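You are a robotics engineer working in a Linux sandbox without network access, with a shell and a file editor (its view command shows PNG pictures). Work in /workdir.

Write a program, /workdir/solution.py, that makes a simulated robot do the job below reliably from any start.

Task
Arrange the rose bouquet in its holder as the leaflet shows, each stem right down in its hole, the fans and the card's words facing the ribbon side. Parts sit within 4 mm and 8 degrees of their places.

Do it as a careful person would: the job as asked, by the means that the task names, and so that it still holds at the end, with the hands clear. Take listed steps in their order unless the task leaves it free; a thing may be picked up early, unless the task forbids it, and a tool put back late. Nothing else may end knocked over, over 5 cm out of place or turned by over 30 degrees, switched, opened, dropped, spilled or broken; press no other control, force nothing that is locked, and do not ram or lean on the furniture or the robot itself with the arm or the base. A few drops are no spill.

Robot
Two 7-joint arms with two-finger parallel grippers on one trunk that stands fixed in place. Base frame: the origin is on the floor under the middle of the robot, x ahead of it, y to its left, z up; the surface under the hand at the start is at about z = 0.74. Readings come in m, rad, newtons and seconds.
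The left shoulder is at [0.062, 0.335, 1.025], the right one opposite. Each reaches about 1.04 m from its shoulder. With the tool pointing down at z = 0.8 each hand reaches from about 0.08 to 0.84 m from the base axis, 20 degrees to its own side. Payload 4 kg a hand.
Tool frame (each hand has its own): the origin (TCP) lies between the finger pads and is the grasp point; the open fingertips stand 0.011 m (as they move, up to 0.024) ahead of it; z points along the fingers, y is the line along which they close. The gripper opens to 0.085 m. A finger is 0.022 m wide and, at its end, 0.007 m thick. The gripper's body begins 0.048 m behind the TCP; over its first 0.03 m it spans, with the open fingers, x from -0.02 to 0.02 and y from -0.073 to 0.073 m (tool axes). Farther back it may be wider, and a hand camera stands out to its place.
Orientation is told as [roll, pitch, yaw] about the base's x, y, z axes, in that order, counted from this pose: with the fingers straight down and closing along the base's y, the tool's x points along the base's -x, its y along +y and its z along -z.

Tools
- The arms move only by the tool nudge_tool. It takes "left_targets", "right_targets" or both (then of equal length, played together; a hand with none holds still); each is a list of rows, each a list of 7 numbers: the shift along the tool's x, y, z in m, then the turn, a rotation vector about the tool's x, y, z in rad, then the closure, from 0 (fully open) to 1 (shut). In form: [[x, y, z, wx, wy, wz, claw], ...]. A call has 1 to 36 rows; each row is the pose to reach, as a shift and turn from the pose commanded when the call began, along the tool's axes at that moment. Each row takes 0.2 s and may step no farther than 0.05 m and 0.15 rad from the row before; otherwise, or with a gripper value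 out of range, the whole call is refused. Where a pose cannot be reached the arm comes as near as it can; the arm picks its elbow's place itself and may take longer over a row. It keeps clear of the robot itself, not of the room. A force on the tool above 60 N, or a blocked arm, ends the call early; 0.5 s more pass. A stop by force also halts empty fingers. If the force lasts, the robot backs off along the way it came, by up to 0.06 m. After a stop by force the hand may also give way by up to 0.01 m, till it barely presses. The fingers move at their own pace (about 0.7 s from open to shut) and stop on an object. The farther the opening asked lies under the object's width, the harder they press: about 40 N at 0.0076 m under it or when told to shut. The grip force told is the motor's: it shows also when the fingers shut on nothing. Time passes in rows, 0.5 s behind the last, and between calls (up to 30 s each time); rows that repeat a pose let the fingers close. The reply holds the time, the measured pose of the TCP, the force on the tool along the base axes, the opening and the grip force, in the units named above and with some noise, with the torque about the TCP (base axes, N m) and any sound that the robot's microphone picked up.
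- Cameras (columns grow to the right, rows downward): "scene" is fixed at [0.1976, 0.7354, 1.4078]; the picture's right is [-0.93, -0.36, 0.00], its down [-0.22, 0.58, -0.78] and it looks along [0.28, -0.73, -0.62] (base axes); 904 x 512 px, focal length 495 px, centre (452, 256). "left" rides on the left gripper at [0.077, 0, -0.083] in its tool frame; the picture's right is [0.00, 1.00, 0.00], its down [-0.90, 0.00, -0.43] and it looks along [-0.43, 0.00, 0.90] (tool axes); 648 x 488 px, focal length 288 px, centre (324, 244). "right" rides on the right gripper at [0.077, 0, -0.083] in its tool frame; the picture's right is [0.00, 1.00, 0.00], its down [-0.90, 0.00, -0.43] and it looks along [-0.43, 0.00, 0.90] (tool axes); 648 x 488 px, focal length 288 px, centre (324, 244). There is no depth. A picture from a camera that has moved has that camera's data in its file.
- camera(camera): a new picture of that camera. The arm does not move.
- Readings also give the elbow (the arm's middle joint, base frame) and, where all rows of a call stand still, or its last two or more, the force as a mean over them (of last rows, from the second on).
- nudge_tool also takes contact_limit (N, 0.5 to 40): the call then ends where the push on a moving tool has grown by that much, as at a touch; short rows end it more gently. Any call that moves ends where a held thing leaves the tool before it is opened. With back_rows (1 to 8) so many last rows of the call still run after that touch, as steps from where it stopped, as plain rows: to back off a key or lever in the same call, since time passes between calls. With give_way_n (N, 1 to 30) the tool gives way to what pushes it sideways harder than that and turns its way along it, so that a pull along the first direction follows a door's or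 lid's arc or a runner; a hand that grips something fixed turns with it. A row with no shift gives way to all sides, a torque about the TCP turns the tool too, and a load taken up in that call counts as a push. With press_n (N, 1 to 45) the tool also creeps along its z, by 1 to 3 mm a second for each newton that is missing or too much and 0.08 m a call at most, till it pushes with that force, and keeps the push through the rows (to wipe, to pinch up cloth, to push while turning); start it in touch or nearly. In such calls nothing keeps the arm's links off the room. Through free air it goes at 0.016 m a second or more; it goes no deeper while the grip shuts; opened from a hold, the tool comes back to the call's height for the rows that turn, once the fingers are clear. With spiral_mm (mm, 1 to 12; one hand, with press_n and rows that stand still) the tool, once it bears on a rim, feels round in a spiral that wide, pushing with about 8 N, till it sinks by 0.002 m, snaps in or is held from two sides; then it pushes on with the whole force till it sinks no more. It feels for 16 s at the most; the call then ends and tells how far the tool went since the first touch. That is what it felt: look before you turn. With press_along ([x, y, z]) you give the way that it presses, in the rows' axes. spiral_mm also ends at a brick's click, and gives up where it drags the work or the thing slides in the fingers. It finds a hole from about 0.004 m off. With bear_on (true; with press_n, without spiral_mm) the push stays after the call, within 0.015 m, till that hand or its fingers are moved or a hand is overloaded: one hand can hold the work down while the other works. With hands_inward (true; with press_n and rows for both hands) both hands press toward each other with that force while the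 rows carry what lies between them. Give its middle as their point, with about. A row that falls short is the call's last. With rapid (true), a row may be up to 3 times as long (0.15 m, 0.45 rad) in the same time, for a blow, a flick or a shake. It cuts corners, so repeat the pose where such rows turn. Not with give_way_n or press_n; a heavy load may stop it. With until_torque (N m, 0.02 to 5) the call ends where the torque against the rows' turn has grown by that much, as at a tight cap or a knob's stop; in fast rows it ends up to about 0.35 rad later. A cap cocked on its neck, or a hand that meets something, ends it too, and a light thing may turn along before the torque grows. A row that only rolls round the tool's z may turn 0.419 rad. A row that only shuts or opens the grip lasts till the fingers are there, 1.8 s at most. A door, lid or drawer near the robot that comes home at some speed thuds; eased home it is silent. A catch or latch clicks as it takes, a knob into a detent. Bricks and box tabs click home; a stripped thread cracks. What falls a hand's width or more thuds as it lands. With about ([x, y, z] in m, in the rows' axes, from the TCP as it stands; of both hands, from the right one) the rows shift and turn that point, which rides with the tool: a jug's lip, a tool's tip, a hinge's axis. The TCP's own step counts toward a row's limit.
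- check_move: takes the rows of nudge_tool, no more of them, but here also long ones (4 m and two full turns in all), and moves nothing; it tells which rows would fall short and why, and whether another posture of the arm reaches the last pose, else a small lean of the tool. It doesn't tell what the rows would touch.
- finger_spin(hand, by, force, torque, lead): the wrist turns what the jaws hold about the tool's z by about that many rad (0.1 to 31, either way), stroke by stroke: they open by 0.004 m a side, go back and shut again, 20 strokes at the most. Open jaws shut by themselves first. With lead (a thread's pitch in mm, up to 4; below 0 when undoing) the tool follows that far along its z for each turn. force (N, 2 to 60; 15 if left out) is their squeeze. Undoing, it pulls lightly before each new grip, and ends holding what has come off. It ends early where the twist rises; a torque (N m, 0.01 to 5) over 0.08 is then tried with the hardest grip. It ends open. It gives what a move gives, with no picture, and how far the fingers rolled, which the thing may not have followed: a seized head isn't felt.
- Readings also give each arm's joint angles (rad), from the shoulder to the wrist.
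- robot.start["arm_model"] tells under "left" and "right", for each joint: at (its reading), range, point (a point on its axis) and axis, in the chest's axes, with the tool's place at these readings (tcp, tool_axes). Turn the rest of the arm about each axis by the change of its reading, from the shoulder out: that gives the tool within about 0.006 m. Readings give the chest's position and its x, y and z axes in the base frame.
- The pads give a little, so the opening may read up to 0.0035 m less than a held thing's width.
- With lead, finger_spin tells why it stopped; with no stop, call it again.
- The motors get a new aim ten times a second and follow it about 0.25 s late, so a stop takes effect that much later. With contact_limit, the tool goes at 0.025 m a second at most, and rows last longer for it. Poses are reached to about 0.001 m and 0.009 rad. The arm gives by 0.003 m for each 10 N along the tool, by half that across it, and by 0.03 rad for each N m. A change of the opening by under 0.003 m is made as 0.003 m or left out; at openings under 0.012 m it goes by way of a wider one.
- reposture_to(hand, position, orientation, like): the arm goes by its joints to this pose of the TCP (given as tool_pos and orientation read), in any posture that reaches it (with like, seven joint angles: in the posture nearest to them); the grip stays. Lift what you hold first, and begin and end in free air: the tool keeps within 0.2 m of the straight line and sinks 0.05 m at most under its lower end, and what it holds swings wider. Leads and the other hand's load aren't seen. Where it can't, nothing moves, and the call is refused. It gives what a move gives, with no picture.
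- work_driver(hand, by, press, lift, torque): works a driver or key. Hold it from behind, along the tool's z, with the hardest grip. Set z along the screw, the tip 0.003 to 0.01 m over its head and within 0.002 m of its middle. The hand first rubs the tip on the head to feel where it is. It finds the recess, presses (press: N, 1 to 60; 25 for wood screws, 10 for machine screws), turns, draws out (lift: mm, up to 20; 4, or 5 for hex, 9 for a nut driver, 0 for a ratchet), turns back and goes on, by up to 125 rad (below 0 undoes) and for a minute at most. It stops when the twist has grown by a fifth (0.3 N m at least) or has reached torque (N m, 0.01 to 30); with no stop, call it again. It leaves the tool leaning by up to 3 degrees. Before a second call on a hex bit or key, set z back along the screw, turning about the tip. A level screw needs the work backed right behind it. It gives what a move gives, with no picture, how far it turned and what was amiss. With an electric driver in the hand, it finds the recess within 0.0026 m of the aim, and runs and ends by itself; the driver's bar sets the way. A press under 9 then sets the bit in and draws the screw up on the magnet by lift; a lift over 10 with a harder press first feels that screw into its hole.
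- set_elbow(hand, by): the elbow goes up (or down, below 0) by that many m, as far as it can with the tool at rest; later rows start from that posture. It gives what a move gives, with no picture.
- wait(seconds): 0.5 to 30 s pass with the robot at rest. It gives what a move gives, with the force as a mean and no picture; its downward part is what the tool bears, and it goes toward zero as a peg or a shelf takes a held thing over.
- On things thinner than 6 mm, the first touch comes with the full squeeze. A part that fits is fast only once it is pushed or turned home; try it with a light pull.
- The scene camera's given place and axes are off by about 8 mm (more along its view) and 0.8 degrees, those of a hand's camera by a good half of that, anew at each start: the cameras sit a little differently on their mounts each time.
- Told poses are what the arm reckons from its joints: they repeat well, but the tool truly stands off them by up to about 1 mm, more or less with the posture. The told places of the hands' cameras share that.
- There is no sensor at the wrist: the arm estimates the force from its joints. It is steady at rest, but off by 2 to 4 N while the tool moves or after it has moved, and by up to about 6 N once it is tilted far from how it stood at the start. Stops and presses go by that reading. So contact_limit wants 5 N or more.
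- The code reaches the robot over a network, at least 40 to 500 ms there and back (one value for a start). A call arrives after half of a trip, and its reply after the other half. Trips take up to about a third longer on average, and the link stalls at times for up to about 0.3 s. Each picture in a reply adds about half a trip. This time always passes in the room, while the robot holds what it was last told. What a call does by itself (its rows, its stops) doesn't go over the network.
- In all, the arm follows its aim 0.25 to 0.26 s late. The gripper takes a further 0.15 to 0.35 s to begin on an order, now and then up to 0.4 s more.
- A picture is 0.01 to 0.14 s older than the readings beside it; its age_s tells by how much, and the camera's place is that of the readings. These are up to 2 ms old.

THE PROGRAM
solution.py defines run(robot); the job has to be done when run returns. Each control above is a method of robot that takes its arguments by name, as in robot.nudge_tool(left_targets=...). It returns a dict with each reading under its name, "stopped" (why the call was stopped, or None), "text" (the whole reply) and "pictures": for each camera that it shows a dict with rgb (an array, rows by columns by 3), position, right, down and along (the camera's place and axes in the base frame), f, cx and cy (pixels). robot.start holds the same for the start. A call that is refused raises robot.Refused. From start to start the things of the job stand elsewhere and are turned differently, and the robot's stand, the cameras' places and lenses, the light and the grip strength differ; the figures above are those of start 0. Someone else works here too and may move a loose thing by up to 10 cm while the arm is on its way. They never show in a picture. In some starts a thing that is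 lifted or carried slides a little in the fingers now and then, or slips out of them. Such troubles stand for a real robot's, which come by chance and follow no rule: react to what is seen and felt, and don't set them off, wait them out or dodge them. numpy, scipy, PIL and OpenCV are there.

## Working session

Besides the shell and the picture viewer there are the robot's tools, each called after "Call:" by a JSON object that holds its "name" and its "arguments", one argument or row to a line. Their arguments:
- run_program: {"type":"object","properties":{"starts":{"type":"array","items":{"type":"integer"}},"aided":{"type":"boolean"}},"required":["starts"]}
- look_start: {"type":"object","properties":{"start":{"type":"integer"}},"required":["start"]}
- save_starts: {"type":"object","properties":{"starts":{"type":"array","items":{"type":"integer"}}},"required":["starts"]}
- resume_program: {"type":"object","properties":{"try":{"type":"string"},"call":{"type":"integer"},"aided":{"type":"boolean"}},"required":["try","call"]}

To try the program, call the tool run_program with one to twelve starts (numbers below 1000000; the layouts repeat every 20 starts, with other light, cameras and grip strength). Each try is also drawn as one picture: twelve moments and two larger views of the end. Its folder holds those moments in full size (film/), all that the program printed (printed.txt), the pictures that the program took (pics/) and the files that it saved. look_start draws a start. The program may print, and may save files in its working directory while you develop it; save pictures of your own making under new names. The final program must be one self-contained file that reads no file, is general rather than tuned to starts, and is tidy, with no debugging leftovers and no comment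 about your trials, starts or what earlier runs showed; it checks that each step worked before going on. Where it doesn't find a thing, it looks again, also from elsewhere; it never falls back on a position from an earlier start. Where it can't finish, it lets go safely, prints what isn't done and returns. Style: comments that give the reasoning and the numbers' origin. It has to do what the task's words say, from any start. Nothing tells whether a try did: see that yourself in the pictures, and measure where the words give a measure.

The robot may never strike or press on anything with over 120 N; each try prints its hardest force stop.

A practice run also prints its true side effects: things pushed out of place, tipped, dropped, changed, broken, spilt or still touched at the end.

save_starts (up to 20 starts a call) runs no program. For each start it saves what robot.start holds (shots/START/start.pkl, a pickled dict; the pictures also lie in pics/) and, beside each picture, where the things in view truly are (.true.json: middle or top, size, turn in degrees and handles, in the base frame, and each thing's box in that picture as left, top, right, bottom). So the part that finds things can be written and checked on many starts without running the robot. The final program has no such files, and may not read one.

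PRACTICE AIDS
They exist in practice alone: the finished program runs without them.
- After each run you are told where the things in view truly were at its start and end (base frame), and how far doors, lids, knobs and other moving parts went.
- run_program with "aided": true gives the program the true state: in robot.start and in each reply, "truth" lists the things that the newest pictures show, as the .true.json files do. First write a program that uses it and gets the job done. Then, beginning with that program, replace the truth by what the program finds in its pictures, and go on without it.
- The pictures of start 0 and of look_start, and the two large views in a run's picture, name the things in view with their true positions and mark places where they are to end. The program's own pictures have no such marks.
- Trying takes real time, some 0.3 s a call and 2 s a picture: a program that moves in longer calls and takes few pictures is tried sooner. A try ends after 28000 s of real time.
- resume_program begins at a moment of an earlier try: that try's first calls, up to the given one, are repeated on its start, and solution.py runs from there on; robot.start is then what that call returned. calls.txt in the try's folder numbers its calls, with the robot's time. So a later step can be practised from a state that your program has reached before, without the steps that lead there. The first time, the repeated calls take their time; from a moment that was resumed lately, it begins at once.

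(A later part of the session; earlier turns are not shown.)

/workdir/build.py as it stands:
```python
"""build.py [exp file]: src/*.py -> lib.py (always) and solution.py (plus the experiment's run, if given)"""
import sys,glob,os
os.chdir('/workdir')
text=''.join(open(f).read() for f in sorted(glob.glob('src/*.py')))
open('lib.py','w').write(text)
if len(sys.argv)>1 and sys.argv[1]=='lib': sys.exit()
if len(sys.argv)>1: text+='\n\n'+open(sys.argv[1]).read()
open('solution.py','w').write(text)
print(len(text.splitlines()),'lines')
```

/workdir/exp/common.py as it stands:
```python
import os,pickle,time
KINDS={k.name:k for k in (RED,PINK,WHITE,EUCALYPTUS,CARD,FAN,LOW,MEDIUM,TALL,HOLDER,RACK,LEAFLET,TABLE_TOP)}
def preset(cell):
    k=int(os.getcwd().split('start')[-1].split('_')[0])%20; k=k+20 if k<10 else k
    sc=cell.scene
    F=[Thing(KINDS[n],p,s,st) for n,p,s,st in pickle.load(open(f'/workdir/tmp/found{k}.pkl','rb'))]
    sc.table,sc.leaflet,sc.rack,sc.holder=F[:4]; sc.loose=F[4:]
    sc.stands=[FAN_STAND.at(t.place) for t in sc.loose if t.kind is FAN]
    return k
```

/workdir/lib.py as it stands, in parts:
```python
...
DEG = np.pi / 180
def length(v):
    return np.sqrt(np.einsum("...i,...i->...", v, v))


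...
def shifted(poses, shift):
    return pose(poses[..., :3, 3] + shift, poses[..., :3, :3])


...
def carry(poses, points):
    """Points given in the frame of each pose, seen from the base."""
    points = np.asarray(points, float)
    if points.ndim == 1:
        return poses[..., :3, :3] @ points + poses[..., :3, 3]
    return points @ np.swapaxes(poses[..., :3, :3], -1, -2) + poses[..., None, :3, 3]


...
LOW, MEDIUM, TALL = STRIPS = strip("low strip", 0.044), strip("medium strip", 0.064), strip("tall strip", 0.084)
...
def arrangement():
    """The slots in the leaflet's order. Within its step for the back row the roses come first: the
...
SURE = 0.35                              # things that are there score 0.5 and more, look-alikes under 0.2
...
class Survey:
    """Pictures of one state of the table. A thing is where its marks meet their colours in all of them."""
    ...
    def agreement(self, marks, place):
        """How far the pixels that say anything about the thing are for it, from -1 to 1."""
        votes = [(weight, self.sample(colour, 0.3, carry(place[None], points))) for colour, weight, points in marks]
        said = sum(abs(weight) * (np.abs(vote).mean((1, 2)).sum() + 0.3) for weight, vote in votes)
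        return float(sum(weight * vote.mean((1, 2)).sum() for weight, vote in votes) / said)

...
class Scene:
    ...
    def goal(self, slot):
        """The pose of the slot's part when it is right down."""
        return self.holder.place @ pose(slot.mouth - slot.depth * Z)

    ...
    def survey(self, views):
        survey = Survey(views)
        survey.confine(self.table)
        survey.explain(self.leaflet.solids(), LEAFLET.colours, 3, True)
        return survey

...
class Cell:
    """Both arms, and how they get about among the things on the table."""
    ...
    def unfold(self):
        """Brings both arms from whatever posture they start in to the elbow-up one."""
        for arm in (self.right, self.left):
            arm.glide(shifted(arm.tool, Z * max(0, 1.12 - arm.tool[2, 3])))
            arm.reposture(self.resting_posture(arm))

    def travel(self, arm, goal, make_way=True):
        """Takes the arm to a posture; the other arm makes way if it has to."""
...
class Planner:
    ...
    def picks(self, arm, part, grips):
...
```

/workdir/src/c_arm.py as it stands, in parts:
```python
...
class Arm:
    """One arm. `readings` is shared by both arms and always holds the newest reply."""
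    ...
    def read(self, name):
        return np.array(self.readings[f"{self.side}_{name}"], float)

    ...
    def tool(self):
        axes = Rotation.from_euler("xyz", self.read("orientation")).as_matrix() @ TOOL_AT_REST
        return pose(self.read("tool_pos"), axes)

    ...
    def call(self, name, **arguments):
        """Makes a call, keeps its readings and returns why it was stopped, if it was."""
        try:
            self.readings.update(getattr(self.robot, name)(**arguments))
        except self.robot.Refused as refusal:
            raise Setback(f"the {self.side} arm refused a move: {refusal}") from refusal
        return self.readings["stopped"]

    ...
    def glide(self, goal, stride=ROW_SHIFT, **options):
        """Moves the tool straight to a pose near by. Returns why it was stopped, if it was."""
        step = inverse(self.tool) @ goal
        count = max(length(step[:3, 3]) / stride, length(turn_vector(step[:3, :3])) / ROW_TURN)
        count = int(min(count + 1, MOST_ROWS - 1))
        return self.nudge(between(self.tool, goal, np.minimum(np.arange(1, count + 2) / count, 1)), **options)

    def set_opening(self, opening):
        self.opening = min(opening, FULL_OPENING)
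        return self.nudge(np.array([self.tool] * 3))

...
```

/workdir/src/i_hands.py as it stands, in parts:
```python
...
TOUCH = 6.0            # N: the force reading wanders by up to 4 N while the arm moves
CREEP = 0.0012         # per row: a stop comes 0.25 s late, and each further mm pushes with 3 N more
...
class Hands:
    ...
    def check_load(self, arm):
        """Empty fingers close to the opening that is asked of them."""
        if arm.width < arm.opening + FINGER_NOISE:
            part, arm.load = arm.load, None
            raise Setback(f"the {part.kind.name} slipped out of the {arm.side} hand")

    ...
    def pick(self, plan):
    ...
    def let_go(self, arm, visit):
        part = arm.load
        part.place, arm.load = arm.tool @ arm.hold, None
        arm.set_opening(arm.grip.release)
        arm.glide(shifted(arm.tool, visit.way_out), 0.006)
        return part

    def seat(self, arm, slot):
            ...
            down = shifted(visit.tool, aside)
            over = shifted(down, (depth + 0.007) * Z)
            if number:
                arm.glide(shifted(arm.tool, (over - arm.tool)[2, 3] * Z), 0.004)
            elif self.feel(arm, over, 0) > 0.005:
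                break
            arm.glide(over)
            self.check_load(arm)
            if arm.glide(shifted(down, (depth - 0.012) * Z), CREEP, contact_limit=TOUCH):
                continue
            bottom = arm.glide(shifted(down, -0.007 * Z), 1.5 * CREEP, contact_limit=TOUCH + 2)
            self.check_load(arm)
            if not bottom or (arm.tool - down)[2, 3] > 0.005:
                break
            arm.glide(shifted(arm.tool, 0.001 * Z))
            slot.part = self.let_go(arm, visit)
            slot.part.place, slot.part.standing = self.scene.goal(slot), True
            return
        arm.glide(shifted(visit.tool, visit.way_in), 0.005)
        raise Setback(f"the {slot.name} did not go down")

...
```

```bash
cd /workdir; df -h . | tail -1; python3 - <<'EOF'
s=open('src/i_hands.py').read()
a=s.index("            if arm.glide(shifted(down, (depth - 0.012) * Z)"); b=s.index("        arm.glide(shifted(visit.tool, visit.way_in), 0.005)")
s=s[:a]+'''            touched = (arm.glide(shifted(down, (depth - 0.012) * Z), CREEP, contact_limit=TOUCH)
                       or arm.glide(shifted(down, -0.008 * Z), 1.5 * CREEP, contact_limit=TOUCH + 2))
            self.check_load(arm)
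            if not touched:
                break
            if (arm.tool - down)[2, 3] < 0.005:
                arm.glide(shifted(arm.tool, 0.001 * Z))
                slot.part = self.let_go(arm, visit)
                slot.part.place, slot.part.standing = self.scene.goal(slot), True
                return
'''+s[b:]
open('src/i_hands.py','w').write(s)
EOF
cat > exp/debug.py <<'EOF'
# ---- debugging hooks (never part of the final program)
import os,pickle,time,traceback
np.set_printoptions(precision=4,suppress=True,linewidth=200)
_T=open('trace.txt','w',buffering=1); _S={'pics':0,'truth':[],'calls':0,'t':0,'depth':0}; _L=open('log.pkl','wb')
def _log(*a): print('%4d %6.1f'%(_S['calls'],_S['t']),' '*_S['depth'],*a,file=_T)
def _dump(**k): pickle.dump(k,_L); _L.flush()
def _sl(g): return round(np.arctan2(-g.place[0,2],-g.place[2,2])/DEG)
def _state(sc):
    f=lambda t: t and (t.kind.name,t.place.copy(),t.score,t.standing,t.laid)
    return dict(furn=[f(t) for t in (sc.table,sc.leaflet,sc.rack,sc.holder)],loose=[f(t) for t in sc.loose],slots=[(s.mouth.copy(),f(s.part)) for s in sc.slots],stands=[s.place for s in sc.stands])
def _err(t,place=None):
    place=t.place if place is None else place
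    nm=t.kind.name.split(); key={'holder':'holder','rose':'rose','strip':nm[0],'card':'card','sprig':'euc','fan':'fan'}[nm[-1]]
    c=carry(place,{'holder':0.035}.get(key,-t.kind.size/2 if nm[-1]=='strip' else t.kind.size/2)*Z)
    tr=min([x for x in _S['truth'] if key in x['name']],key=lambda x:length(c-x['centre']),default=None)
    tl=np.arccos(min(1,place[2,2]))/DEG
    return f"{t.kind.name[:5]}@{c.round(3)} t{tl:.0f} s{t.score:.2f}"+(f" err{((c-tr['centre'])*1000).round(1)} tt{tr.get('tilt')}" if tr and length(c-tr['centre'])<0.2 else '')
def _wrap(cls,name,before=None,after=None):
    f=getattr(cls,name)
    def g(*a,**k):
        t0=time.process_time()
        if before: _log('>',name,before(*a,**k)); _S['depth']+=1
        try: r=f(*a,**k)
        except Setback as e: _log('! SETBACK',name,e); raise
        finally: _S['depth']-=bool(before)
        if after: _log('<',name,after(r,*a,**k),'[%.1fs]'%(time.process_time()-t0))
        return r
    setattr(cls,name,g)
class _Robot:
    def __init__(s,r): s._r=r; s.start=r.start; s.Refused=r.Refused
    def __getattr__(s,n):
        f=getattr(s._r,n)
        def g(**k):
            r=f(**k); _S['calls']+=1; _S['t']=r.get('t',_S['t'])
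            if n=='camera':
                _S['pics']+=1; _S['last']=r['pictures'][k['camera']]
                for t in r.get('truth') or []:
                    _S['truth']=[o for o in _S['truth'] if not (o['name']==t['name'] and length(np.subtract(o['centre'],t['centre']))<0.02) and o['n']>_S['pics']-24]+[dict(t,n=_S['pics'])]
            return r
        return g
_call=Arm.call
def _c(self,name,**k):
    w=self.width; r=_call(self,name,**k)
    if r or 'contact_limit' in k or abs(w-self.width)>0.0015 or name!='nudge_tool':
        _log('  ',self.side[0],name[:5],k.get('contact_limit',''),self.tool[:3,3],'F',self.read('wrist_force').round(1),'w%.1f'%(self.width*1e3),(r or '')[:70].replace('the force on the tool changed by as much as','TOUCH'))
    return r
Arm.call=_c
_snap=Cell.snap
def _s(self,arm):
    v=_snap(self,arm); v.n=_S['pics']; v.call=_S['calls']
    _dump(what='snap',n=v.n,call=v.call,side=arm.side,pic={k:x for k,x in _S['last'].items() if k!='rgb'},parts=[(s.place,s.half,s.is_round) for s in v.robot_parts],mount=arm.mount,cast=arm.cast,truth=_S['truth'],tools={a.side:a.tool for a in (self.left,self.right)},q={a.side:a.angles for a in (self.left,self.right)})
    return v
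Cell.snap=_s
def _b(self,survey,wanted,*a):
    _dump(what='stock',call=_S['calls'],views=[v.n for v in survey.views],state=_state(self),wanted=[self.loose.index(p) for p in wanted]); self._old={p:p.place for p in self.loose}
    return f'pics {[v.call for v in survey.views]}'
_wrap(Scene,'take_stock',_b,lambda r,self,survey,wanted,*a:f'{len(self.loose)} loose'+''.join('\n'+' '*20+('' if p in self._old else 'NEW ')+_err(p) for p in self.loose if p not in self._old or p.place is not self._old[p] or p.score<=SURE))
def _b2(self,survey):
    _dump(what='holder',call=_S['calls'],views=[v.n for v in survey.views],state=_state(self)); return f'pics {[v.call for v in survey.views]}'
_wrap(Scene,'follow_holder',_b2,lambda r,self,*a:f'moved {r}')
_wrap(Scene,'measure_holes',None,lambda r,self,*a:_err(self.holder)+' '+' '.join(f'{self.slots.index(s)}:{((s.mouth-n.mouth)[:2]*1e3).round(1)}' for s,n in zip(self.slots,arrangement()) if s in r))
_wrap(Scene,'still_there',None,lambda r,self,part,view:f'{r} {Survey([view]).agreement(part.kind.marks[:1],part.place):.2f} {_err(part)}')
def _b3(self,parts,slots):
    _dump(what='choose',call=_S['calls'],state=_state(self.scene),parts=[self.scene.loose.index(p) for p in parts],failures=list(self.failures)); return len(parts)
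_wrap(Planner,'choose',_b3,lambda p,*a:p and f"{p.arm.side} {_err(p.part)} slant {_sl(p.grip)} w{p.grip.width} cost {p.cost:.1f} -> {p.slot.name if p.slot else 'LAY'}")
_wrap(Hands,'pick',lambda self,p:f'{p.part.kind.name} {p.pick.tool[:3,3]}')
def _g(r,self,arm):
    d=arm.grip.place@arm.hold
    return f"tip {(d[:3,3]*1e3).round(1)} tilt {(d[:2,2]/DEG).round(1)} "+_err(arm.load,arm.tool@arm.hold)
_wrap(Hands,'gauge',lambda *a:'',_g)
def _fh(r,self,kind,hold,grip):
    _dump(what='gauge',call=_S['calls'],views=[v.n for v in self.views],told=[v.told for v in self.views],kind=kind.name,hold=hold,grip=grip.place,found=r.place); return f'{r.score:.2f} pics {[v.call for v in self.views]}'
_wrap(Survey,'find_held',None,_fh)
_wrap(Planner,'seats',None,None)
def _sb(self,arm,slot):
    return f"{slot.name} goal {self.scene.goal(slot)[:3,3]}"
_wrap(Hands,'seat',_sb)
_wrap(Hands,'let_go',lambda self,arm,v:f"off {((arm.tool-v.tool)[:3,3]*1e3).round(1)} mm")
_wrap(Hands,'lay_down',lambda *a:'')
_wrap(Job,'inspect',lambda self,arm,slot:arm.side)
_wrap(Job,'look_closely',lambda self,arm,p:arm.side+' '+_err(p))
_wrap(Job,'survey_table',lambda *a:'')
_run=run
def run(robot):
    t0=time.time()
    try: _run(_Robot(robot))
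    except Exception: traceback.print_exc(file=_T); print(traceback.format_exc()[-700:])
    print('real',round(time.time()-t0),'cpu',round(time.process_time()),'pics',_S['pics'])
EOF
python3 build.py exp/debug.py
```

```text
/dev/vda        252G  3.0G   79G   4% /
2004 lines
```

Call:
{"name": "run_program", "arguments": {
  "starts": [30,25,28],
  "aided": true
}}

```text
start 30: the program ran to its end; ended at 1307 s after 1192 calls; force stops 0; side effects: none; picture: runs/014_start30/film.png
truly, at the start (base frame, m): bouquet holder middle [0.418, -0.008, 0.775], turned -82.0 degrees; low foam strip middle [0.335, 0.288, 0.77], turned -94.0 degrees; medium foam strip middle [0.408, 0.313, 0.78], turned 94.0 degrees; tall foam strip middle [0.483, 0.278, 0.79], turned -94.0 degrees; short rose middle [0.349, -0.228, 0.802], turned -86.0 degrees; short rose middle [0.355, -0.308, 0.802], turned -86.0 degrees; short rose middle [0.36, -0.385, 0.802], turned -86.0 degrees; short rose middle [0.426, -0.223, 0.802], turned -86.0 degrees; short rose middle [0.432, -0.303, 0.802], turned -86.0 degrees; short rose middle [0.451, -0.408, 0.767], turned -89.0 degrees; short rose middle [0.508, -0.148, 0.756], turned -166.0 degrees; short rose middle [0.508, -0.296, 0.802], turned -86.0 degrees; short rose middle [0.523, -0.423, 0.763], turned 142.0 degrees; eucalyptus sprig middle [0.632, -0.193, 0.755], turned 22.0 degrees; eucalyptus sprig middle [0.587, -0.291, 0.827], turned -86.0 degrees; card pick middle [0.586, -0.373, 0.828], turned -86.0 degrees
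truly, at the end (base frame, m): bouquet holder middle [0.418, -0.008, 0.775], turned -82.0 degrees; low foam strip middle [0.707, 0.121, 0.827], turned -10.0 degrees; medium foam strip middle [0.408, 0.313, 0.78], turned 94.0 degrees; tall foam strip middle [0.483, 0.278, 0.79], turned -94.0 degrees; short rose middle [0.349, -0.228, 0.802], turned -86.0 degrees; short rose middle [0.355, -0.308, 0.802], turned -86.0 degrees; short rose middle [0.36, -0.385, 0.802], turned -86.0 degrees; short rose middle [0.426, -0.223, 0.802], turned -86.0 degrees; short rose middle [0.432, -0.303, 0.802], turned -86.0 degrees; short rose middle [0.451, -0.408, 0.767], turned -89.0 degrees; short rose middle [0.508, -0.148, 0.756], turned -166.0 degrees; short rose middle [0.508, -0.296, 0.802], turned -86.0 degrees; short rose middle [0.523, -0.423, 0.763], turned 142.0 degrees; eucalyptus sprig middle [0.632, -0.193, 0.755], turned 22.0 degrees; eucalyptus sprig middle [0.587, -0.291, 0.827], turned -86.0 degrees; card pick middle [0.586, -0.373, 0.828], turned -86.0 degrees
the low strip slipped out of the left hand
the right arm was stopped on its way: stopped in row 4 (left hand): the held thing left the tool; the commanded pose is now the measured one
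no part for the low strip is to be seen
the low strip slipped out of the left hand
the left arm was stopped on its way: stopped in row 9 (left hand): the held thing left the tool; the commanded pose is now the measured one
no part for the low strip is to be seen
the fingers shut to 39 mm on the low strip
the low strip is no longer where it was seen
the fingers shut to 39 mm on the low strip
the fingers shut to 38 mm on the low strip
the fingers shut to 36 mm on the low strip
the low strip slipped out of the left hand
no part for the low strip is to be seen
no part for the low strip is to be seen
no part for the low strip is to be seen
no part for the low strip is to be seen
no part for the low strip is to be seen
no part for the low strip is to be seen
no part for the low strip is to be seen
no part for the low strip is to be seen
the left arm was stopped on its way: stopped in row 6 (left hand): the held thing left the tool; the commanded pose is now the measured one
no part for the low strip is to be seen
no part for the low strip is to be seen
no part for the low strip is to be seen
no part for the low strip is to be seen
Not done: the low strip
Not done: the medium strip
Not done: the tall strip
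Not done: the pink rose in hole 1 of the front row
Not done: the white rose in hole 2 of the front row
Not done: the pink rose in hole 3 of the front row
Not done: the red rose in hole 1 of the middle row
Not done: the white rose in hole 2 of the middle row
Not done: the white rose in hole 3 of the middle row
Not done: the red rose in hole 4 of the middle row
Not done: the red rose in hole 2 of the back row
Not done: the red rose in hole 4 of the back row
Not done: the eucalyptus sprig in hole 1 of the back row
Not done: the eucalyptus sprig in hole 5 of the back row
Not done: the card in hole 3 of the back row
Not done: the fan in socket 1
Not done: the fan in socket 2
real 715 cpu 95 pics 360

start 25: the program ran to its end; ended at 1156 s after 739 calls; force stops 0; side effects: none; picture: runs/014_start25/film.png
truly, at the start (base frame, m): bouquet holder middle [0.495, 0.103, 0.775], turned 7.0 degrees; low foam strip middle [0.32, 0.271, 0.77], turned 85.0 degrees; medium foam strip middle [0.427, 0.353, 0.78], turned -96.0 degrees; tall foam strip middle [0.528, 0.471, 0.789], turned 84.0 degrees; short rose middle [0.311, -0.096, 0.756], turned 98.0 degrees; short rose middle [0.344, -0.231, 0.802], turned -89.0 degrees; short rose middle [0.345, -0.309, 0.802], turned -89.0 degrees; short rose middle [0.419, -0.151, 0.802], turned -89.0 degrees; short rose middle [0.421, -0.231, 0.802], turned -89.0 degrees; short rose middle [0.454, -0.287, 0.764], turned 8.0 degrees; short rose middle [0.497, -0.15, 0.802], turned -89.0 degrees; short rose middle [0.498, -0.227, 0.802], turned -89.0 degrees; short rose middle [0.549, -0.408, 0.755], turned -8.0 degrees; eucalyptus sprig middle [0.558, -0.111, 0.766], turned 49.0 degrees; eucalyptus sprig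 middle [0.576, -0.227, 0.827], turned -89.0 degrees; card pick middle [0.571, -0.309, 0.828], turned -90.0 degrees
truly, at the end (base frame, m): bouquet holder middle [0.495, 0.103, 0.775], turned 7.0 degrees; low foam strip middle [0.322, 0.271, 0.77], turned 83.0 degrees; medium foam strip middle [0.427, 0.353, 0.78], turned -96.0 degrees; tall foam strip middle [0.528, 0.471, 0.789], turned 84.0 degrees; short rose middle [0.311, -0.096, 0.756], turned 98.0 degrees; short rose middle [0.344, -0.231, 0.802], turned -89.0 degrees; short rose middle [0.345, -0.309, 0.802], turned -89.0 degrees; short rose middle [0.419, -0.151, 0.802], turned -89.0 degrees; short rose middle [0.421, -0.231, 0.802], turned -89.0 degrees; short rose middle [0.454, -0.287, 0.764], turned 8.0 degrees; short rose middle [0.497, -0.15, 0.802], turned -89.0 degrees; short rose middle [0.498, -0.227, 0.802], turned -89.0 degrees; short rose middle [0.549, -0.408, 0.755], turned -8.0 degrees; eucalyptus sprig middle [0.558, -0.111, 0.766], turned 49.0 degrees; eucalyptus sprig middle [0.576, -0.227, 0.827], turned -89.0 degrees; card pick middle [0.571, -0.309, 0.828], turned -90.0 degrees
the fingers shut to 37 mm on the low strip
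the fingers shut to 38 mm on the low strip
the fingers shut to 38 mm on the low strip
the fingers shut to 37 mm on the low strip
the fingers shut to 38 mm on the low strip
the fingers shut to 38 mm on the low strip
the fingers shut to 37 mm on the low strip
the fingers shut to 39 mm on the low strip
the fingers shut to 38 mm on the low strip
the fingers shut to 37 mm on the low strip
the low strip slipped out of the left hand
no part for the low strip is to be seen
the fingers shut to 38 mm on the low strip
the fingers shut to 38 mm on the low strip
the fingers shut to 38 mm on the low strip
the fingers shut to 37 mm on the low strip
the fingers shut to 39 mm on the low strip
the fingers shut to 38 mm on the low strip
the fingers shut to 38 mm on the low strip
the fingers shut to 38 mm on the low strip
the fingers shut to 39 mm on the low strip
the fingers shut to 38 mm on the low strip
the fingers shut to 38 mm on the low strip
the fingers shut to 37 mm on the low strip
the low strip slipped out of the left hand
Not done: the low strip
Not done: the medium strip
Not done: the tall strip
Not done: the pink rose in hole 1 of the front row
Not done: the white rose in hole 2 of the front row
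Not done: the pink rose in hole 3 of the front row
Not done: the red rose in hole 1 of the middle row
Not done: the white rose in hole 2 of the middle row
Not done: the white rose in hole 3 of the middle row
Not done: the red rose in hole 4 of the middle row
Not done: the red rose in hole 2 of the back row
Not done: the red rose in hole 4 of the back row
Not done: the eucalyptus sprig in hole 1 of the back row
Not done: the eucalyptus sprig in hole 5 of the back row
Not done: the card in hole 3 of the back row
Not done: the fan in socket 1
Not done: the fan in socket 2
real 436 cpu 67 pics 163

start 28: the program ran to its end; ended at 1405 s after 1199 calls; force stops 0; side effects: bouquet medium is still touched; picture: runs/014_start28/film.png
truly, at the start (base frame, m): bouquet holder middle [0.46, 0.063, 0.775], turned 10.0 degrees; low foam strip middle [0.343, 0.341, 0.77], turned -89.0 degrees; medium foam strip middle [0.417, 0.341, 0.78], turned -89.0 degrees; tall foam strip middle [0.491, 0.342, 0.79], turned -89.0 degrees; short rose middle [0.306, -0.166, 0.755], turned 21.0 degrees; short rose middle [0.353, -0.277, 0.802], turned -84.0 degrees; short rose middle [0.361, -0.354, 0.802], turned -84.0 degrees; short rose middle [0.369, -0.063, 0.756], turned 86.0 degrees; short rose middle [0.43, -0.269, 0.802], turned -84.0 degrees; short rose middle [0.438, -0.347, 0.802], turned -84.0 degrees; short rose middle [0.501, -0.185, 0.802], turned -84.0 degrees; short rose middle [0.51, -0.259, 0.802], turned -81.0 degrees; short rose middle [0.531, -0.27, 0.805], turned -59.0 degrees; eucalyptus sprig middle [0.58, -0.175, 0.827], turned -84.0 degrees; eucalyptus sprig middle [0.587, -0.253, 0.827], turned -84.0 degrees; card pick middle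 [0.59, -0.332, 0.828], turned -84.0 degrees
truly, at the end (base frame, m): bouquet holder middle [0.46, 0.063, 0.775], turned 10.0 degrees; low foam strip middle [0.469, 0.008, 0.768], turned -170.0 degrees; medium foam strip middle [0.463, 0.448, 1.091], turned 139.0 degrees; tall foam strip middle [0.491, 0.342, 0.79], turned -89.0 degrees; short rose middle [0.306, -0.166, 0.755], turned 21.0 degrees; short rose middle [0.353, -0.277, 0.802], turned -84.0 degrees; short rose middle [0.361, -0.354, 0.802], turned -84.0 degrees; short rose middle [0.557, -0.524, 0.756], turned 8.0 degrees; short rose middle [0.43, -0.269, 0.802], turned -84.0 degrees; short rose middle [0.438, -0.347, 0.802], turned -84.0 degrees; short rose middle [0.501, -0.185, 0.802], turned -84.0 degrees; short rose middle [0.51, -0.259, 0.802], turned -81.0 degrees; short rose middle [0.531, -0.27, 0.805], turned -59.0 degrees; eucalyptus sprig middle [0.58, -0.175, 0.827], turned -84.0 degrees; eucalyptus sprig middle [0.587, -0.253, 0.827], turned -84.0 degrees; card pick middle [0.59, -0.332, 0.828], turned -84.0 degrees
the low strip slipped out of the left hand
the right arm was stopped on its way: stopped (left hand): the held thing left the tool; the commanded pose is now the measured one
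no part for the low strip is to be seen
no part for the low strip can be gripped
the fingers shut to 38 mm on the low strip
the fingers shut to 38 mm on the low strip
the fingers shut to 39 mm on the low strip
the fingers shut to 39 mm on the low strip
the fingers shut to 38 mm on the low strip
the fingers shut to 38 mm on the low strip
the fingers shut to 38 mm on the low strip
the fingers shut to 39 mm on the low strip
the fingers shut to 39 mm on the low strip
the fingers shut to 39 mm on the low strip
the low strip slipped out of the left hand
no part for the low strip is to be seen
no part for the low strip can be gripped
no part for the low strip can be gripped
no part for the low strip can be gripped
no part for the low strip can be gripped
the left arm was stopped on its way: stopped in row 4 (left hand): the held thing left the tool; the commanded pose is now the measured one
no part for the low strip can be gripped
no part for the low strip can be gripped
no part for the low strip can be gripped
no part for the low strip can be gripped
Not done: the low strip
Not done: the medium strip
Not done: the tall strip
Not done: the pink rose in hole 1 of the front row
Not done: the white rose in hole 2 of the front row
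Not done: the pink rose in hole 3 of the front row
Not done: the red rose in hole 1 of the middle row
Not done: the white rose in hole 2 of the middle row
Not done: the white rose in hole 3 of the middle row
Not done: the red rose in hole 4 of the middle row
Not done: the red rose in hole 2 of the back row
Not done: the red rose in hole 4 of the back row
Not done: the eucalyptus sprig in hole 1 of the back row
Not done: the eucalyptus sprig in hole 5 of the back row
Not done: the card in hole 3 of the back row
Not done: the fan in socket 1
Not done: the fan in socket 2
real 758 cpu 115 pics 339
```

```bash
cd /workdir; sed -n 1,75p runs/014_start28/trace.txt | cut -c1-210; grep -n -A25 "> seat" runs/014_start28/trace.txt | cut -c1-200 | head -50
```

```text
   2    5.6     r repos  [ 0.4354 -0.4657  1.1596] F [-1.4  0.4  0.6] w85.2 
   4    8.7     l repos  [0.4352 0.4661 1.1592] F [-0.2 -2.5  0.8] w85.2 
   4    8.7  > survey_table 
   7   14.8      r repos  [ 0.3601 -0.3496  1.075 ] F [-0.7 -0.8  0.1] w85.2 
  11   20.5      r repos  [ 0.5536 -0.4483  1.0595] F [-1.3  0.8 -0.1] w85.2 
  66   65.5   > take_stock pics [8, 12, 15, 18, 21, 24, 27, 30, 33, 36, 39, 42, 45, 48, 51, 54, 57, 60, 63, 66]
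  66   65.5   < take_stock 17 loose
                    NEW low s@[0.342 0.341 0.769] t0 s0.95 err[-0.9 -0.5 -1. ] tt0
                    NEW mediu@[0.416 0.341 0.779] t0 s0.90 err[-0.9  0.1 -0.7] tt0
                    NEW tall @[0.49  0.342 0.789] t0 s0.81 err[-0.8 -0.1 -0.7] tt0
                    NEW fan@[0.59  0.287 0.843] t4 s0.85
                    NEW fan@[0.553 0.396 0.843] t1 s0.93
                    NEW card@[ 0.59  -0.33   0.828] t3 s0.95 err[ 0.2  1.9 -0.1] tt2
                    NEW eucal@[ 0.579 -0.174  0.827] t1 s0.84 err[-1.1  1.5 -0. ] tt2
                    NEW eucal@[ 0.587 -0.251  0.827] t2 s0.84 err[ 0.3  2.3 -0. ] tt2
                    NEW red r@[ 0.511 -0.258  0.802] t3 s0.93 err[ 0.8  0.7 -0.1] tt4
                    NEW red r@[ 0.501 -0.185  0.802] t3 s0.91 err[ 0.1  0.1 -0.1] tt2
                    NEW red r@[ 0.438 -0.346  0.802] t2 s0.90 err[ 0.2  0.5 -0. ] tt2
                    NEW pink @[ 0.353 -0.278  0.802] t2 s0.90 err[ 0.4 -0.6 -0. ] tt2
                    NEW white@[ 0.362 -0.355  0.802] t1 s0.85 err[ 0.9 -0.7 -0. ] tt2
                    NEW white@[ 0.43  -0.269  0.802] t2 s0.78 err[ 0.2 -0.2 -0. ] tt2
                    NEW white@[ 0.368 -0.063  0.756] t83 s0.90 err[-1.5  0.   0.1] tt85
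                    NEW red r@[ 0.536 -0.268  0.796] t148 s0.61 err[ 5.2  1.9 -9. ] tt148
                    NEW pink @[ 0.307 -0.167  0.753] t84 s0.65 err[ 0.7 -0.5 -2. ] tt83 [5.5s]
  66   65.5  > choose 1
  66   65.5  < choose left low s@[0.342 0.341 0.769] t0 s0.95 err[-0.9 -0.5 -1. ] tt0 slant 0 w0.044 cost 0.7 -> low strip [0.6s]
  66   65.5  > inspect left
  75   90.6      l repos  [0.4657 0.05   0.9451] F [-0.6 -0.4  0. ] w85.2 
  76   90.6   > follow_holder pics [69, 72, 76]
  76   90.6   < follow_holder moved False [0.0s]
  76   90.6   < measure_holes holde@[0.46  0.063 0.775] t0 s0.58 err[-0.5  0.1 -0. ] tt0 13:[1.3 5.6] 15:[0.1 0. ] 16:[-0.1  0. ] [0.1s]
  76   90.6  > look_closely left low s@[0.342 0.341 0.769] t0 s0.95 err[-0.9 -0.5 -1. ] tt0
  85  101.6   > take_stock pics [79, 82, 85]
  85  101.6   < take_stock 17 loose
                    low s@[0.342 0.34  0.77 ] t0 s0.91 err[-0.7 -0.6 -0.2] tt0
                    mediu@[0.416 0.341 0.78 ] t0 s0.89 err[-0.9 -0.  -0.1] tt0 [0.1s]
  85  101.6  > choose 1
  85  101.6  < choose left low s@[0.342 0.34  0.77 ] t0 s0.91 err[-0.7 -0.6 -0.2] tt0 slant 0 w0.044 cost 0.7 -> low strip [0.5s]
  85  101.6  > pick low strip [0.3423 0.3404 0.7995]
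  86  104.1      l nudge  [0.3527 0.3576 0.9548] F [-2.1 -2.6 -0.7] w54.3 
  90  106.8   < still_there True 0.77 low s@[0.342 0.34  0.77 ] t0 s0.91 err[-0.7 -0.6 -0.2] tt0 [0.0s]
  91  110.2      l nudge 6.0 [0.3423 0.3404 0.812 ] F [-0.5 -0.9  2.6] w54.3 
  92  112.4      l nudge 6.0 [0.3422 0.3402 0.7991] F [ 0.2 -0.4  1.4] w54.3 
  94  114.9      l nudge  [0.3424 0.3403 0.7998] F [ 0.5 -0.9  2.5] w39.6 
  95  118.4  > seat low strip goal [0.469  0.0069 0.79  ]
  97  121.8   ! SETBACK seat the low strip slipped out of the left hand
  97  121.8  > choose 0
  97  121.8  < choose None [0.0s]
  97  121.8  > survey_table 
 100  127.5      r repos  [ 0.598  -0.3752  1.07  ] F [ 0.   0.7 -1.3] w85.2 stopped (left hand): the held thing left the tool; the commanded pose 
 100  127.5   ! SETBACK survey_table the right arm was stopped on its way: stopped (left hand): the held thing left the tool; the commanded pose is now the measured one
 100  127.5  > choose 0
 100  127.5  < choose None [0.0s]
 100  127.5  > survey_table 
 123  149.6      r repos  [ 0.5534 -0.2828  1.1029] F [ 0.1  0.6 -0.4] w85.2 
 165  185.6   > take_stock pics [103, 108, 111, 114, 117, 120, 124, 127, 130, 133, 136, 139, 142, 145, 150, 153, 156, 159, 162, 165]
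 165  185.6   < take_stock 17 loose
                    mediu@[0.416 0.341 0.779] t0 s0.94 err[-0.7  0.1 -0.9] tt0
                    tall @[0.49  0.342 0.789] t0 s0.91 err[-0.7 -0.2 -0.8] tt0
                    fan@[0.591 0.289 0.843] t3 s0.85 err[ 0.8  0.5 -1.8] tt2
                    fan@[0.554 0.398 0.843] t1 s0.94 err[ 1.3  1.2 -2. ] tt2
                    card@[ 0.59  -0.33   0.828] t3 s0.94 err[-0.1  1.8 -0.1] tt2
                    eucal@[ 0.579 -0.173  0.827] t2 s0.83 err[-0.6  1.9 -0. ] tt2
                    eucal@[ 0.587 -0.251  0.827] t2 s0.87 err[ 0.4  1.9 -0. ] tt2
                    red r@[ 0.511 -0.258  0.802] t3 s0.91 err[ 0.8  0.6 -0.1] tt4
                    red r@[ 0.501 -0.185  0.802] t3 s0.89 err[ 0.2 -0.2 -0.1] tt2
                    red r@[ 0.438 -0.346  0.802] t2 s0.91 err[ 0.1  0.6 -0. ] tt2
                    pink @[ 0.354 -0.277  0.802] t1 s0.86 err[ 0.7 -0.5 -0. ] tt2
                    white@[ 0.362 -0.354  0.802] t0 s0.80 err[ 1.3 -0.5 -0. ] tt2
                    white@[ 0.43  -0.269  0.802] t2 s0.76 err[ 0.1 -0.5 -0. ] tt2
                    white@[ 0.366 -0.064  0.755] t83 s0.89 err[-2.7 -0.5 -1.2] tt85
                    red r@[ 0.534 -0.268  0.798] t147 s0.68 err[ 3.4  2.2 -6.8] tt148
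                    pink @[ 0.305 -0.167  0.753] t83 s0.75 err[-1.4 -1.5 -2.5] tt83
                    NEW low s@[0.469 0.007 0.766] t1 s0.59 err[ 0.2 -0.5 -1.7] tt0 [1.8s]
 165  185.6  > choose 1
45:  95  118.4  > seat low strip goal [0.469  0.0069 0.79  ]
46-  97  121.8   ! SETBACK seat the low strip slipped out of the left hand
47-  97  121.8  > choose 0
48-  97  121.8  < choose None [0.0s]
49-  97  121.8  > survey_table 
50- 100  127.5      r repos  [ 0.598  -0.3752  1.07  ] F [ 0.   0.7 -1.3] w85.2 stopped (left hand): the held thing left the tool; the commanded pose 
51- 100  127.5   ! SETBACK survey_table the right arm was stopped on its way: stopped (left hand): the held thing left the tool; the commanded pose is now the measured one
52- 100  127.5  > choose 0
53- 100  127.5  < choose None [0.0s]
54- 100  127.5  > survey_table 
55- 123  149.6      r repos  [ 0.5534 -0.2828  1.1029] F [ 0.1  0.6 -0.4] w85.2 
56- 165  185.6   > take_stock pics [103, 108, 111, 114, 117, 120, 124, 127, 130, 133, 136, 139, 142, 145, 150, 153, 156, 159, 162, 165]
57- 165  185.6   < take_stock 17 loose
58-                    mediu@[0.416 0.341 0.779] t0 s0.94 err[-0.7  0.1 -0.9] tt0
59-                    tall @[0.49  0.342 0.789] t0 s0.91 err[-0.7 -0.2 -0.8] tt0
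60-                    fan@[0.591 0.289 0.843] t3 s0.85 err[ 0.8  0.5 -1.8] tt2
61-                    fan@[0.554 0.398 0.843] t1 s0.94 err[ 1.3  1.2 -2. ] tt2
62-                    card@[ 0.59  -0.33   0.828] t3 s0.94 err[-0.1  1.8 -0.1] tt2
63-                    eucal@[ 0.579 -0.173  0.827] t2 s0.83 err[-0.6  1.9 -0. ] tt2
64-                    eucal@[ 0.587 -0.251  0.827] t2 s0.87 err[ 0.4  1.9 -0. ] tt2
65-                    red r@[ 0.511 -0.258  0.802] t3 s0.91 err[ 0.8  0.6 -0.1] tt4
66-                    red r@[ 0.501 -0.185  0.802] t3 s0.89 err[ 0.2 -0.2 -0.1] tt2
67-                    red r@[ 0.438 -0.346  0.802] t2 s0.91 err[ 0.1  0.6 -0. ] tt2
68-                    pink @[ 0.354 -0.277  0.802] t1 s0.86 err[ 0.7 -0.5 -0. ] tt2
69-                    white@[ 0.362 -0.354  0.802] t0 s0.80 err[ 1.3 -0.5 -0. ] tt2
70-                    white@[ 0.43  -0.269  0.802] t2 s0.76 err[ 0.1 -0.5 -0. ] tt2
```

```bash
cd /workdir; grep -n "grasp\|force" runs/014_start28/calls.txt | head -3; head -c 600 runs/014_start28/calls.txt; grep -rn "grasp_force" runs/00[5-7]_start8/printed.txt | head; grep -n -i "grip\|w=" runs/00[67]_start8/printed.txt | head -30
```

```text
1 0.9 s nudge_tool
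2 5.6 s reposture_to
3 6.5 s nudge_tool
4 8.7 s reposture_to
5 9.4 s check_move
6 11.9 s nudge_tool
7 14.8 s reposture_to
8 14.8 s camera
9 14.9 s check_move
10 17.4 s nudge_tool
11 20.5 s reposture_to
12 20.5 s camera
13 20.6 s check_move
14 22.9 s nudge_tool
15 23.0 s camera
16 23.1 s check_move
17 25.0 s nudge_tool
18 25.1 s camera
19 25.2 s check_move
20 27.1 s nudge_tool
21 27.1 s camera
22 27.3 s check_move
23 30.6 s nudge_tool
24 30.6 s camera
25 30.7 s check_move
26 32.4 s nudge_tool
27 32.5 s camera
28 32.6 s check_move
29 34.3 s nudge_tool
30 34.4 s camera
31 34.4 
```

```bash
cd /workdir; python3 - <<'EOF'
s=open('exp/debug.py').read()
s=s.replace("'w%.1f'%(self.width*1e3),","'w%.1f g%.0f'%(self.width*1e3,self.read('grasp_force')),")
s=s.replace('''_run=run
''','''_print=print
def print(*a,**k):
    if 'file' in k: return _print(*a,**k)
    _log('PRINT',*a); _S['said']=_S.get('said',0)+1
    if not str(a[0]).startswith('Not done'):
        if _S['said']<=12: _print('%d: %s'%(_S['calls'],str(a[0])[:90]))
        if _S['said']>_LIMIT: raise KeyboardInterrupt
    elif not _S.get('nd'): _S['nd']=1; _print(*a,'...')
_LIMIT=8
_run=run
''').replace("    except Exception: traceback.print_exc(file=_T); print(traceback.format_exc()[-700:])\n    print(","    except KeyboardInterrupt: _print('ABORTED')\n    except Exception: traceback.print_exc(file=_T); _print(traceback.format_exc()[-700:])\n    _print(")
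open('exp/debug.py','w').write(s)
EOF
cat exp/common.py > exp/probe.py; cat >> exp/probe.py <<'EOF'
def run(robot):
    cell=Cell(robot); cell.unfold(); k=preset(cell); arm=cell.left; pl=Planner(cell)
    part=[p for p in cell.scene.loose if p.kind is MEDIUM][0]
    def tz():
        t=[t for t in robot.camera(camera='left')['truth'] if 'medium' in t['name']][0]; return '%.1f/%s'%((t['centre'][2]-0.78)*1e3-(arm.tool[2,3]-v.tool[2,3])*1e3,t['tilt'])
    for sq in (0.038,0.034,0.030,0.0):
        gs=[g for g in part.kind.grips if abs(g.cost)<1e-6]; v=pl.picks(arm,part,gs)[gs[0]]
        arm.set_opening(0.056); cell.travel(arm,v.posture); arm.glide(v.tool,0.01); arm.set_opening(sq)
        out=[f'{sq} w{arm.width*1e3:.1f} g{arm.read("grasp_force"):.1f}',tz()]
        st=arm.glide(shifted(v.tool,0.015*Z),0.005); out.append(tz())
        for i in range(3):
            r=arm.call('wait',seconds=6); out+=[tz(),r or '']
        out.append(f'w{arm.width*1e3:.1f} g{arm.read("grasp_force"):.1f}')
        arm.glide(shifted(v.tool,0.002*Z),0.003); arm.set_opening(0.056); arm.glide(shifted(v.tool,0.06*Z))
        arm.set_opening(sq); out.append(f'empty w{arm.width*1e3:.1f} g{arm.read("grasp_force"):.1f}')
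        print(*out)
EOF
python3 build.py exp/probe.py
```

```text
1941 lines
```

Call:
{"name": "run_program", "arguments": {
  "starts": [28,25],
  "aided": true
}}

```text
start 28: the program ran to its end; ended at 151 s after 78 calls; force stops 0; side effects: none; picture: runs/015_start28/film.png
truly, at the start (base frame, m): bouquet holder middle [0.46, 0.063, 0.775], turned 10.0 degrees; low foam strip middle [0.343, 0.341, 0.77], turned -89.0 degrees; medium foam strip middle [0.417, 0.341, 0.78], turned -89.0 degrees; tall foam strip middle [0.491, 0.342, 0.79], turned -89.0 degrees; short rose middle [0.306, -0.166, 0.755], turned 21.0 degrees; short rose middle [0.353, -0.277, 0.802], turned -84.0 degrees; short rose middle [0.361, -0.354, 0.802], turned -84.0 degrees; short rose middle [0.369, -0.063, 0.756], turned 86.0 degrees; short rose middle [0.43, -0.269, 0.802], turned -84.0 degrees; short rose middle [0.438, -0.347, 0.802], turned -84.0 degrees; short rose middle [0.501, -0.185, 0.802], turned -84.0 degrees; short rose middle [0.51, -0.259, 0.802], turned -81.0 degrees; short rose middle [0.531, -0.27, 0.805], turned -59.0 degrees; eucalyptus sprig middle [0.58, -0.175, 0.827], turned -84.0 degrees; eucalyptus sprig middle [0.587, -0.253, 0.827], turned -84.0 degrees; card pick middle [0.59, -0.332, 0.828], turned -84.0 degrees
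truly, at the end (base frame, m): bouquet holder middle [0.46, 0.063, 0.775], turned 10.0 degrees; low foam strip middle [0.343, 0.341, 0.77], turned -89.0 degrees; medium foam strip middle [0.416, 0.341, 0.78], turned -89.0 degrees; tall foam strip middle [0.491, 0.342, 0.79], turned -89.0 degrees; short rose middle [0.306, -0.166, 0.755], turned 21.0 degrees; short rose middle [0.353, -0.277, 0.802], turned -84.0 degrees; short rose middle [0.361, -0.354, 0.802], turned -84.0 degrees; short rose middle [0.369, -0.063, 0.756], turned 86.0 degrees; short rose middle [0.43, -0.269, 0.802], turned -84.0 degrees; short rose middle [0.438, -0.347, 0.802], turned -84.0 degrees; short rose middle [0.501, -0.185, 0.802], turned -84.0 degrees; short rose middle [0.51, -0.259, 0.802], turned -81.0 degrees; short rose middle [0.531, -0.27, 0.805], turned -59.0 degrees; eucalyptus sprig middle [0.58, -0.175, 0.827], turned -84.0 degrees; eucalyptus sprig middle [0.587, -0.253, 0.827], turned -84.0 degrees; card pick middle [0.59, -0.332, 0.828], turned -84.0 degrees
0.038 w39.6 g4.6 -0.5/0 -1.0/0 -0.9/0  -0.9/0  -0.9/0  w38.4 g2.1 empty w38.4 g0.1
0.034 w36.0 g3.1 -0.5/0 -1.1/0 -1.0/0  -1.0/0  -1.0/0  w36.0 g3.1 empty w33.5 g0.1
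0.03 w32.4 g6.9 -0.9/0 -0.7/1 -0.5/1  -0.5/1  -0.5/1  w32.4 g6.5 empty w30.0 g0.1
0.0 w26.0 g27.3 -1.2/0 -1.4/0 -1.3/0  -1.3/0  -1.3/0  w26.0 g27.0 empty w0.0 g23.1

start 25: the program ran to its end; ended at 163 s after 78 calls; force stops 0; side effects: none; picture: runs/015_start25/film.png
truly, at the start (base frame, m): bouquet holder middle [0.495, 0.103, 0.775], turned 7.0 degrees; low foam strip middle [0.32, 0.271, 0.77], turned 85.0 degrees; medium foam strip middle [0.427, 0.353, 0.78], turned -96.0 degrees; tall foam strip middle [0.528, 0.471, 0.789], turned 84.0 degrees; short rose middle [0.311, -0.096, 0.756], turned 98.0 degrees; short rose middle [0.344, -0.231, 0.802], turned -89.0 degrees; short rose middle [0.345, -0.309, 0.802], turned -89.0 degrees; short rose middle [0.419, -0.151, 0.802], turned -89.0 degrees; short rose middle [0.421, -0.231, 0.802], turned -89.0 degrees; short rose middle [0.454, -0.287, 0.764], turned 8.0 degrees; short rose middle [0.497, -0.15, 0.802], turned -89.0 degrees; short rose middle [0.498, -0.227, 0.802], turned -89.0 degrees; short rose middle [0.549, -0.408, 0.755], turned -8.0 degrees; eucalyptus sprig middle [0.558, -0.111, 0.766], turned 49.0 degrees; eucalyptus sprig middle [0.576, -0.227, 0.827], turned -89.0 degrees; card pick middle [0.571, -0.309, 0.828], turned -90.0 degrees
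truly, at the end (base frame, m): bouquet holder middle [0.495, 0.103, 0.775], turned 7.0 degrees; low foam strip middle [0.32, 0.271, 0.77], turned 85.0 degrees; medium foam strip middle [0.426, 0.352, 0.78], turned -96.0 degrees; tall foam strip middle [0.528, 0.471, 0.789], turned 84.0 degrees; short rose middle [0.311, -0.096, 0.756], turned 98.0 degrees; short rose middle [0.344, -0.231, 0.802], turned -89.0 degrees; short rose middle [0.345, -0.309, 0.802], turned -89.0 degrees; short rose middle [0.419, -0.151, 0.802], turned -89.0 degrees; short rose middle [0.421, -0.231, 0.802], turned -89.0 degrees; short rose middle [0.454, -0.287, 0.764], turned 8.0 degrees; short rose middle [0.549, -0.408, 0.755], turned -8.0 degrees; eucalyptus sprig middle [0.576, -0.227, 0.827], turned -89.0 degrees; card pick middle [0.571, -0.309, 0.828], turned -90.0 degrees; pleated fan middle [0.569, 0.393, 0.845], turned -96.0 degrees; pleated fan middle [0.593, 0.28, 0.845], turned -96.0 degrees; bouquet parts board middle [0.473, 0.348, 0.757], turned -96.0 degrees
0.038 w38.7 g2.0 0.3/0 0.1/0 0.3/0  0.4/0  0.3/0  w38.7 g1.9 empty w37.5 g0.1
0.034 w35.1 g4.2 -1.6/0 -1.7/0 -1.7/0  -1.7/0  -1.7/0  w34.8 g3.9 empty w33.6 g0.1
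0.03 w32.1 g7.6 -1.1/0 -0.9/0 -0.8/0  -0.8/0  -0.8/0  w32.1 g7.3 empty w30.3 g0.1
0.0 w24.9 g39.5 -0.2/0 -0.4/0 -0.2/0  -0.2/0  -0.2/0  w24.9 g39.5 empty w0.0 g31.3
```

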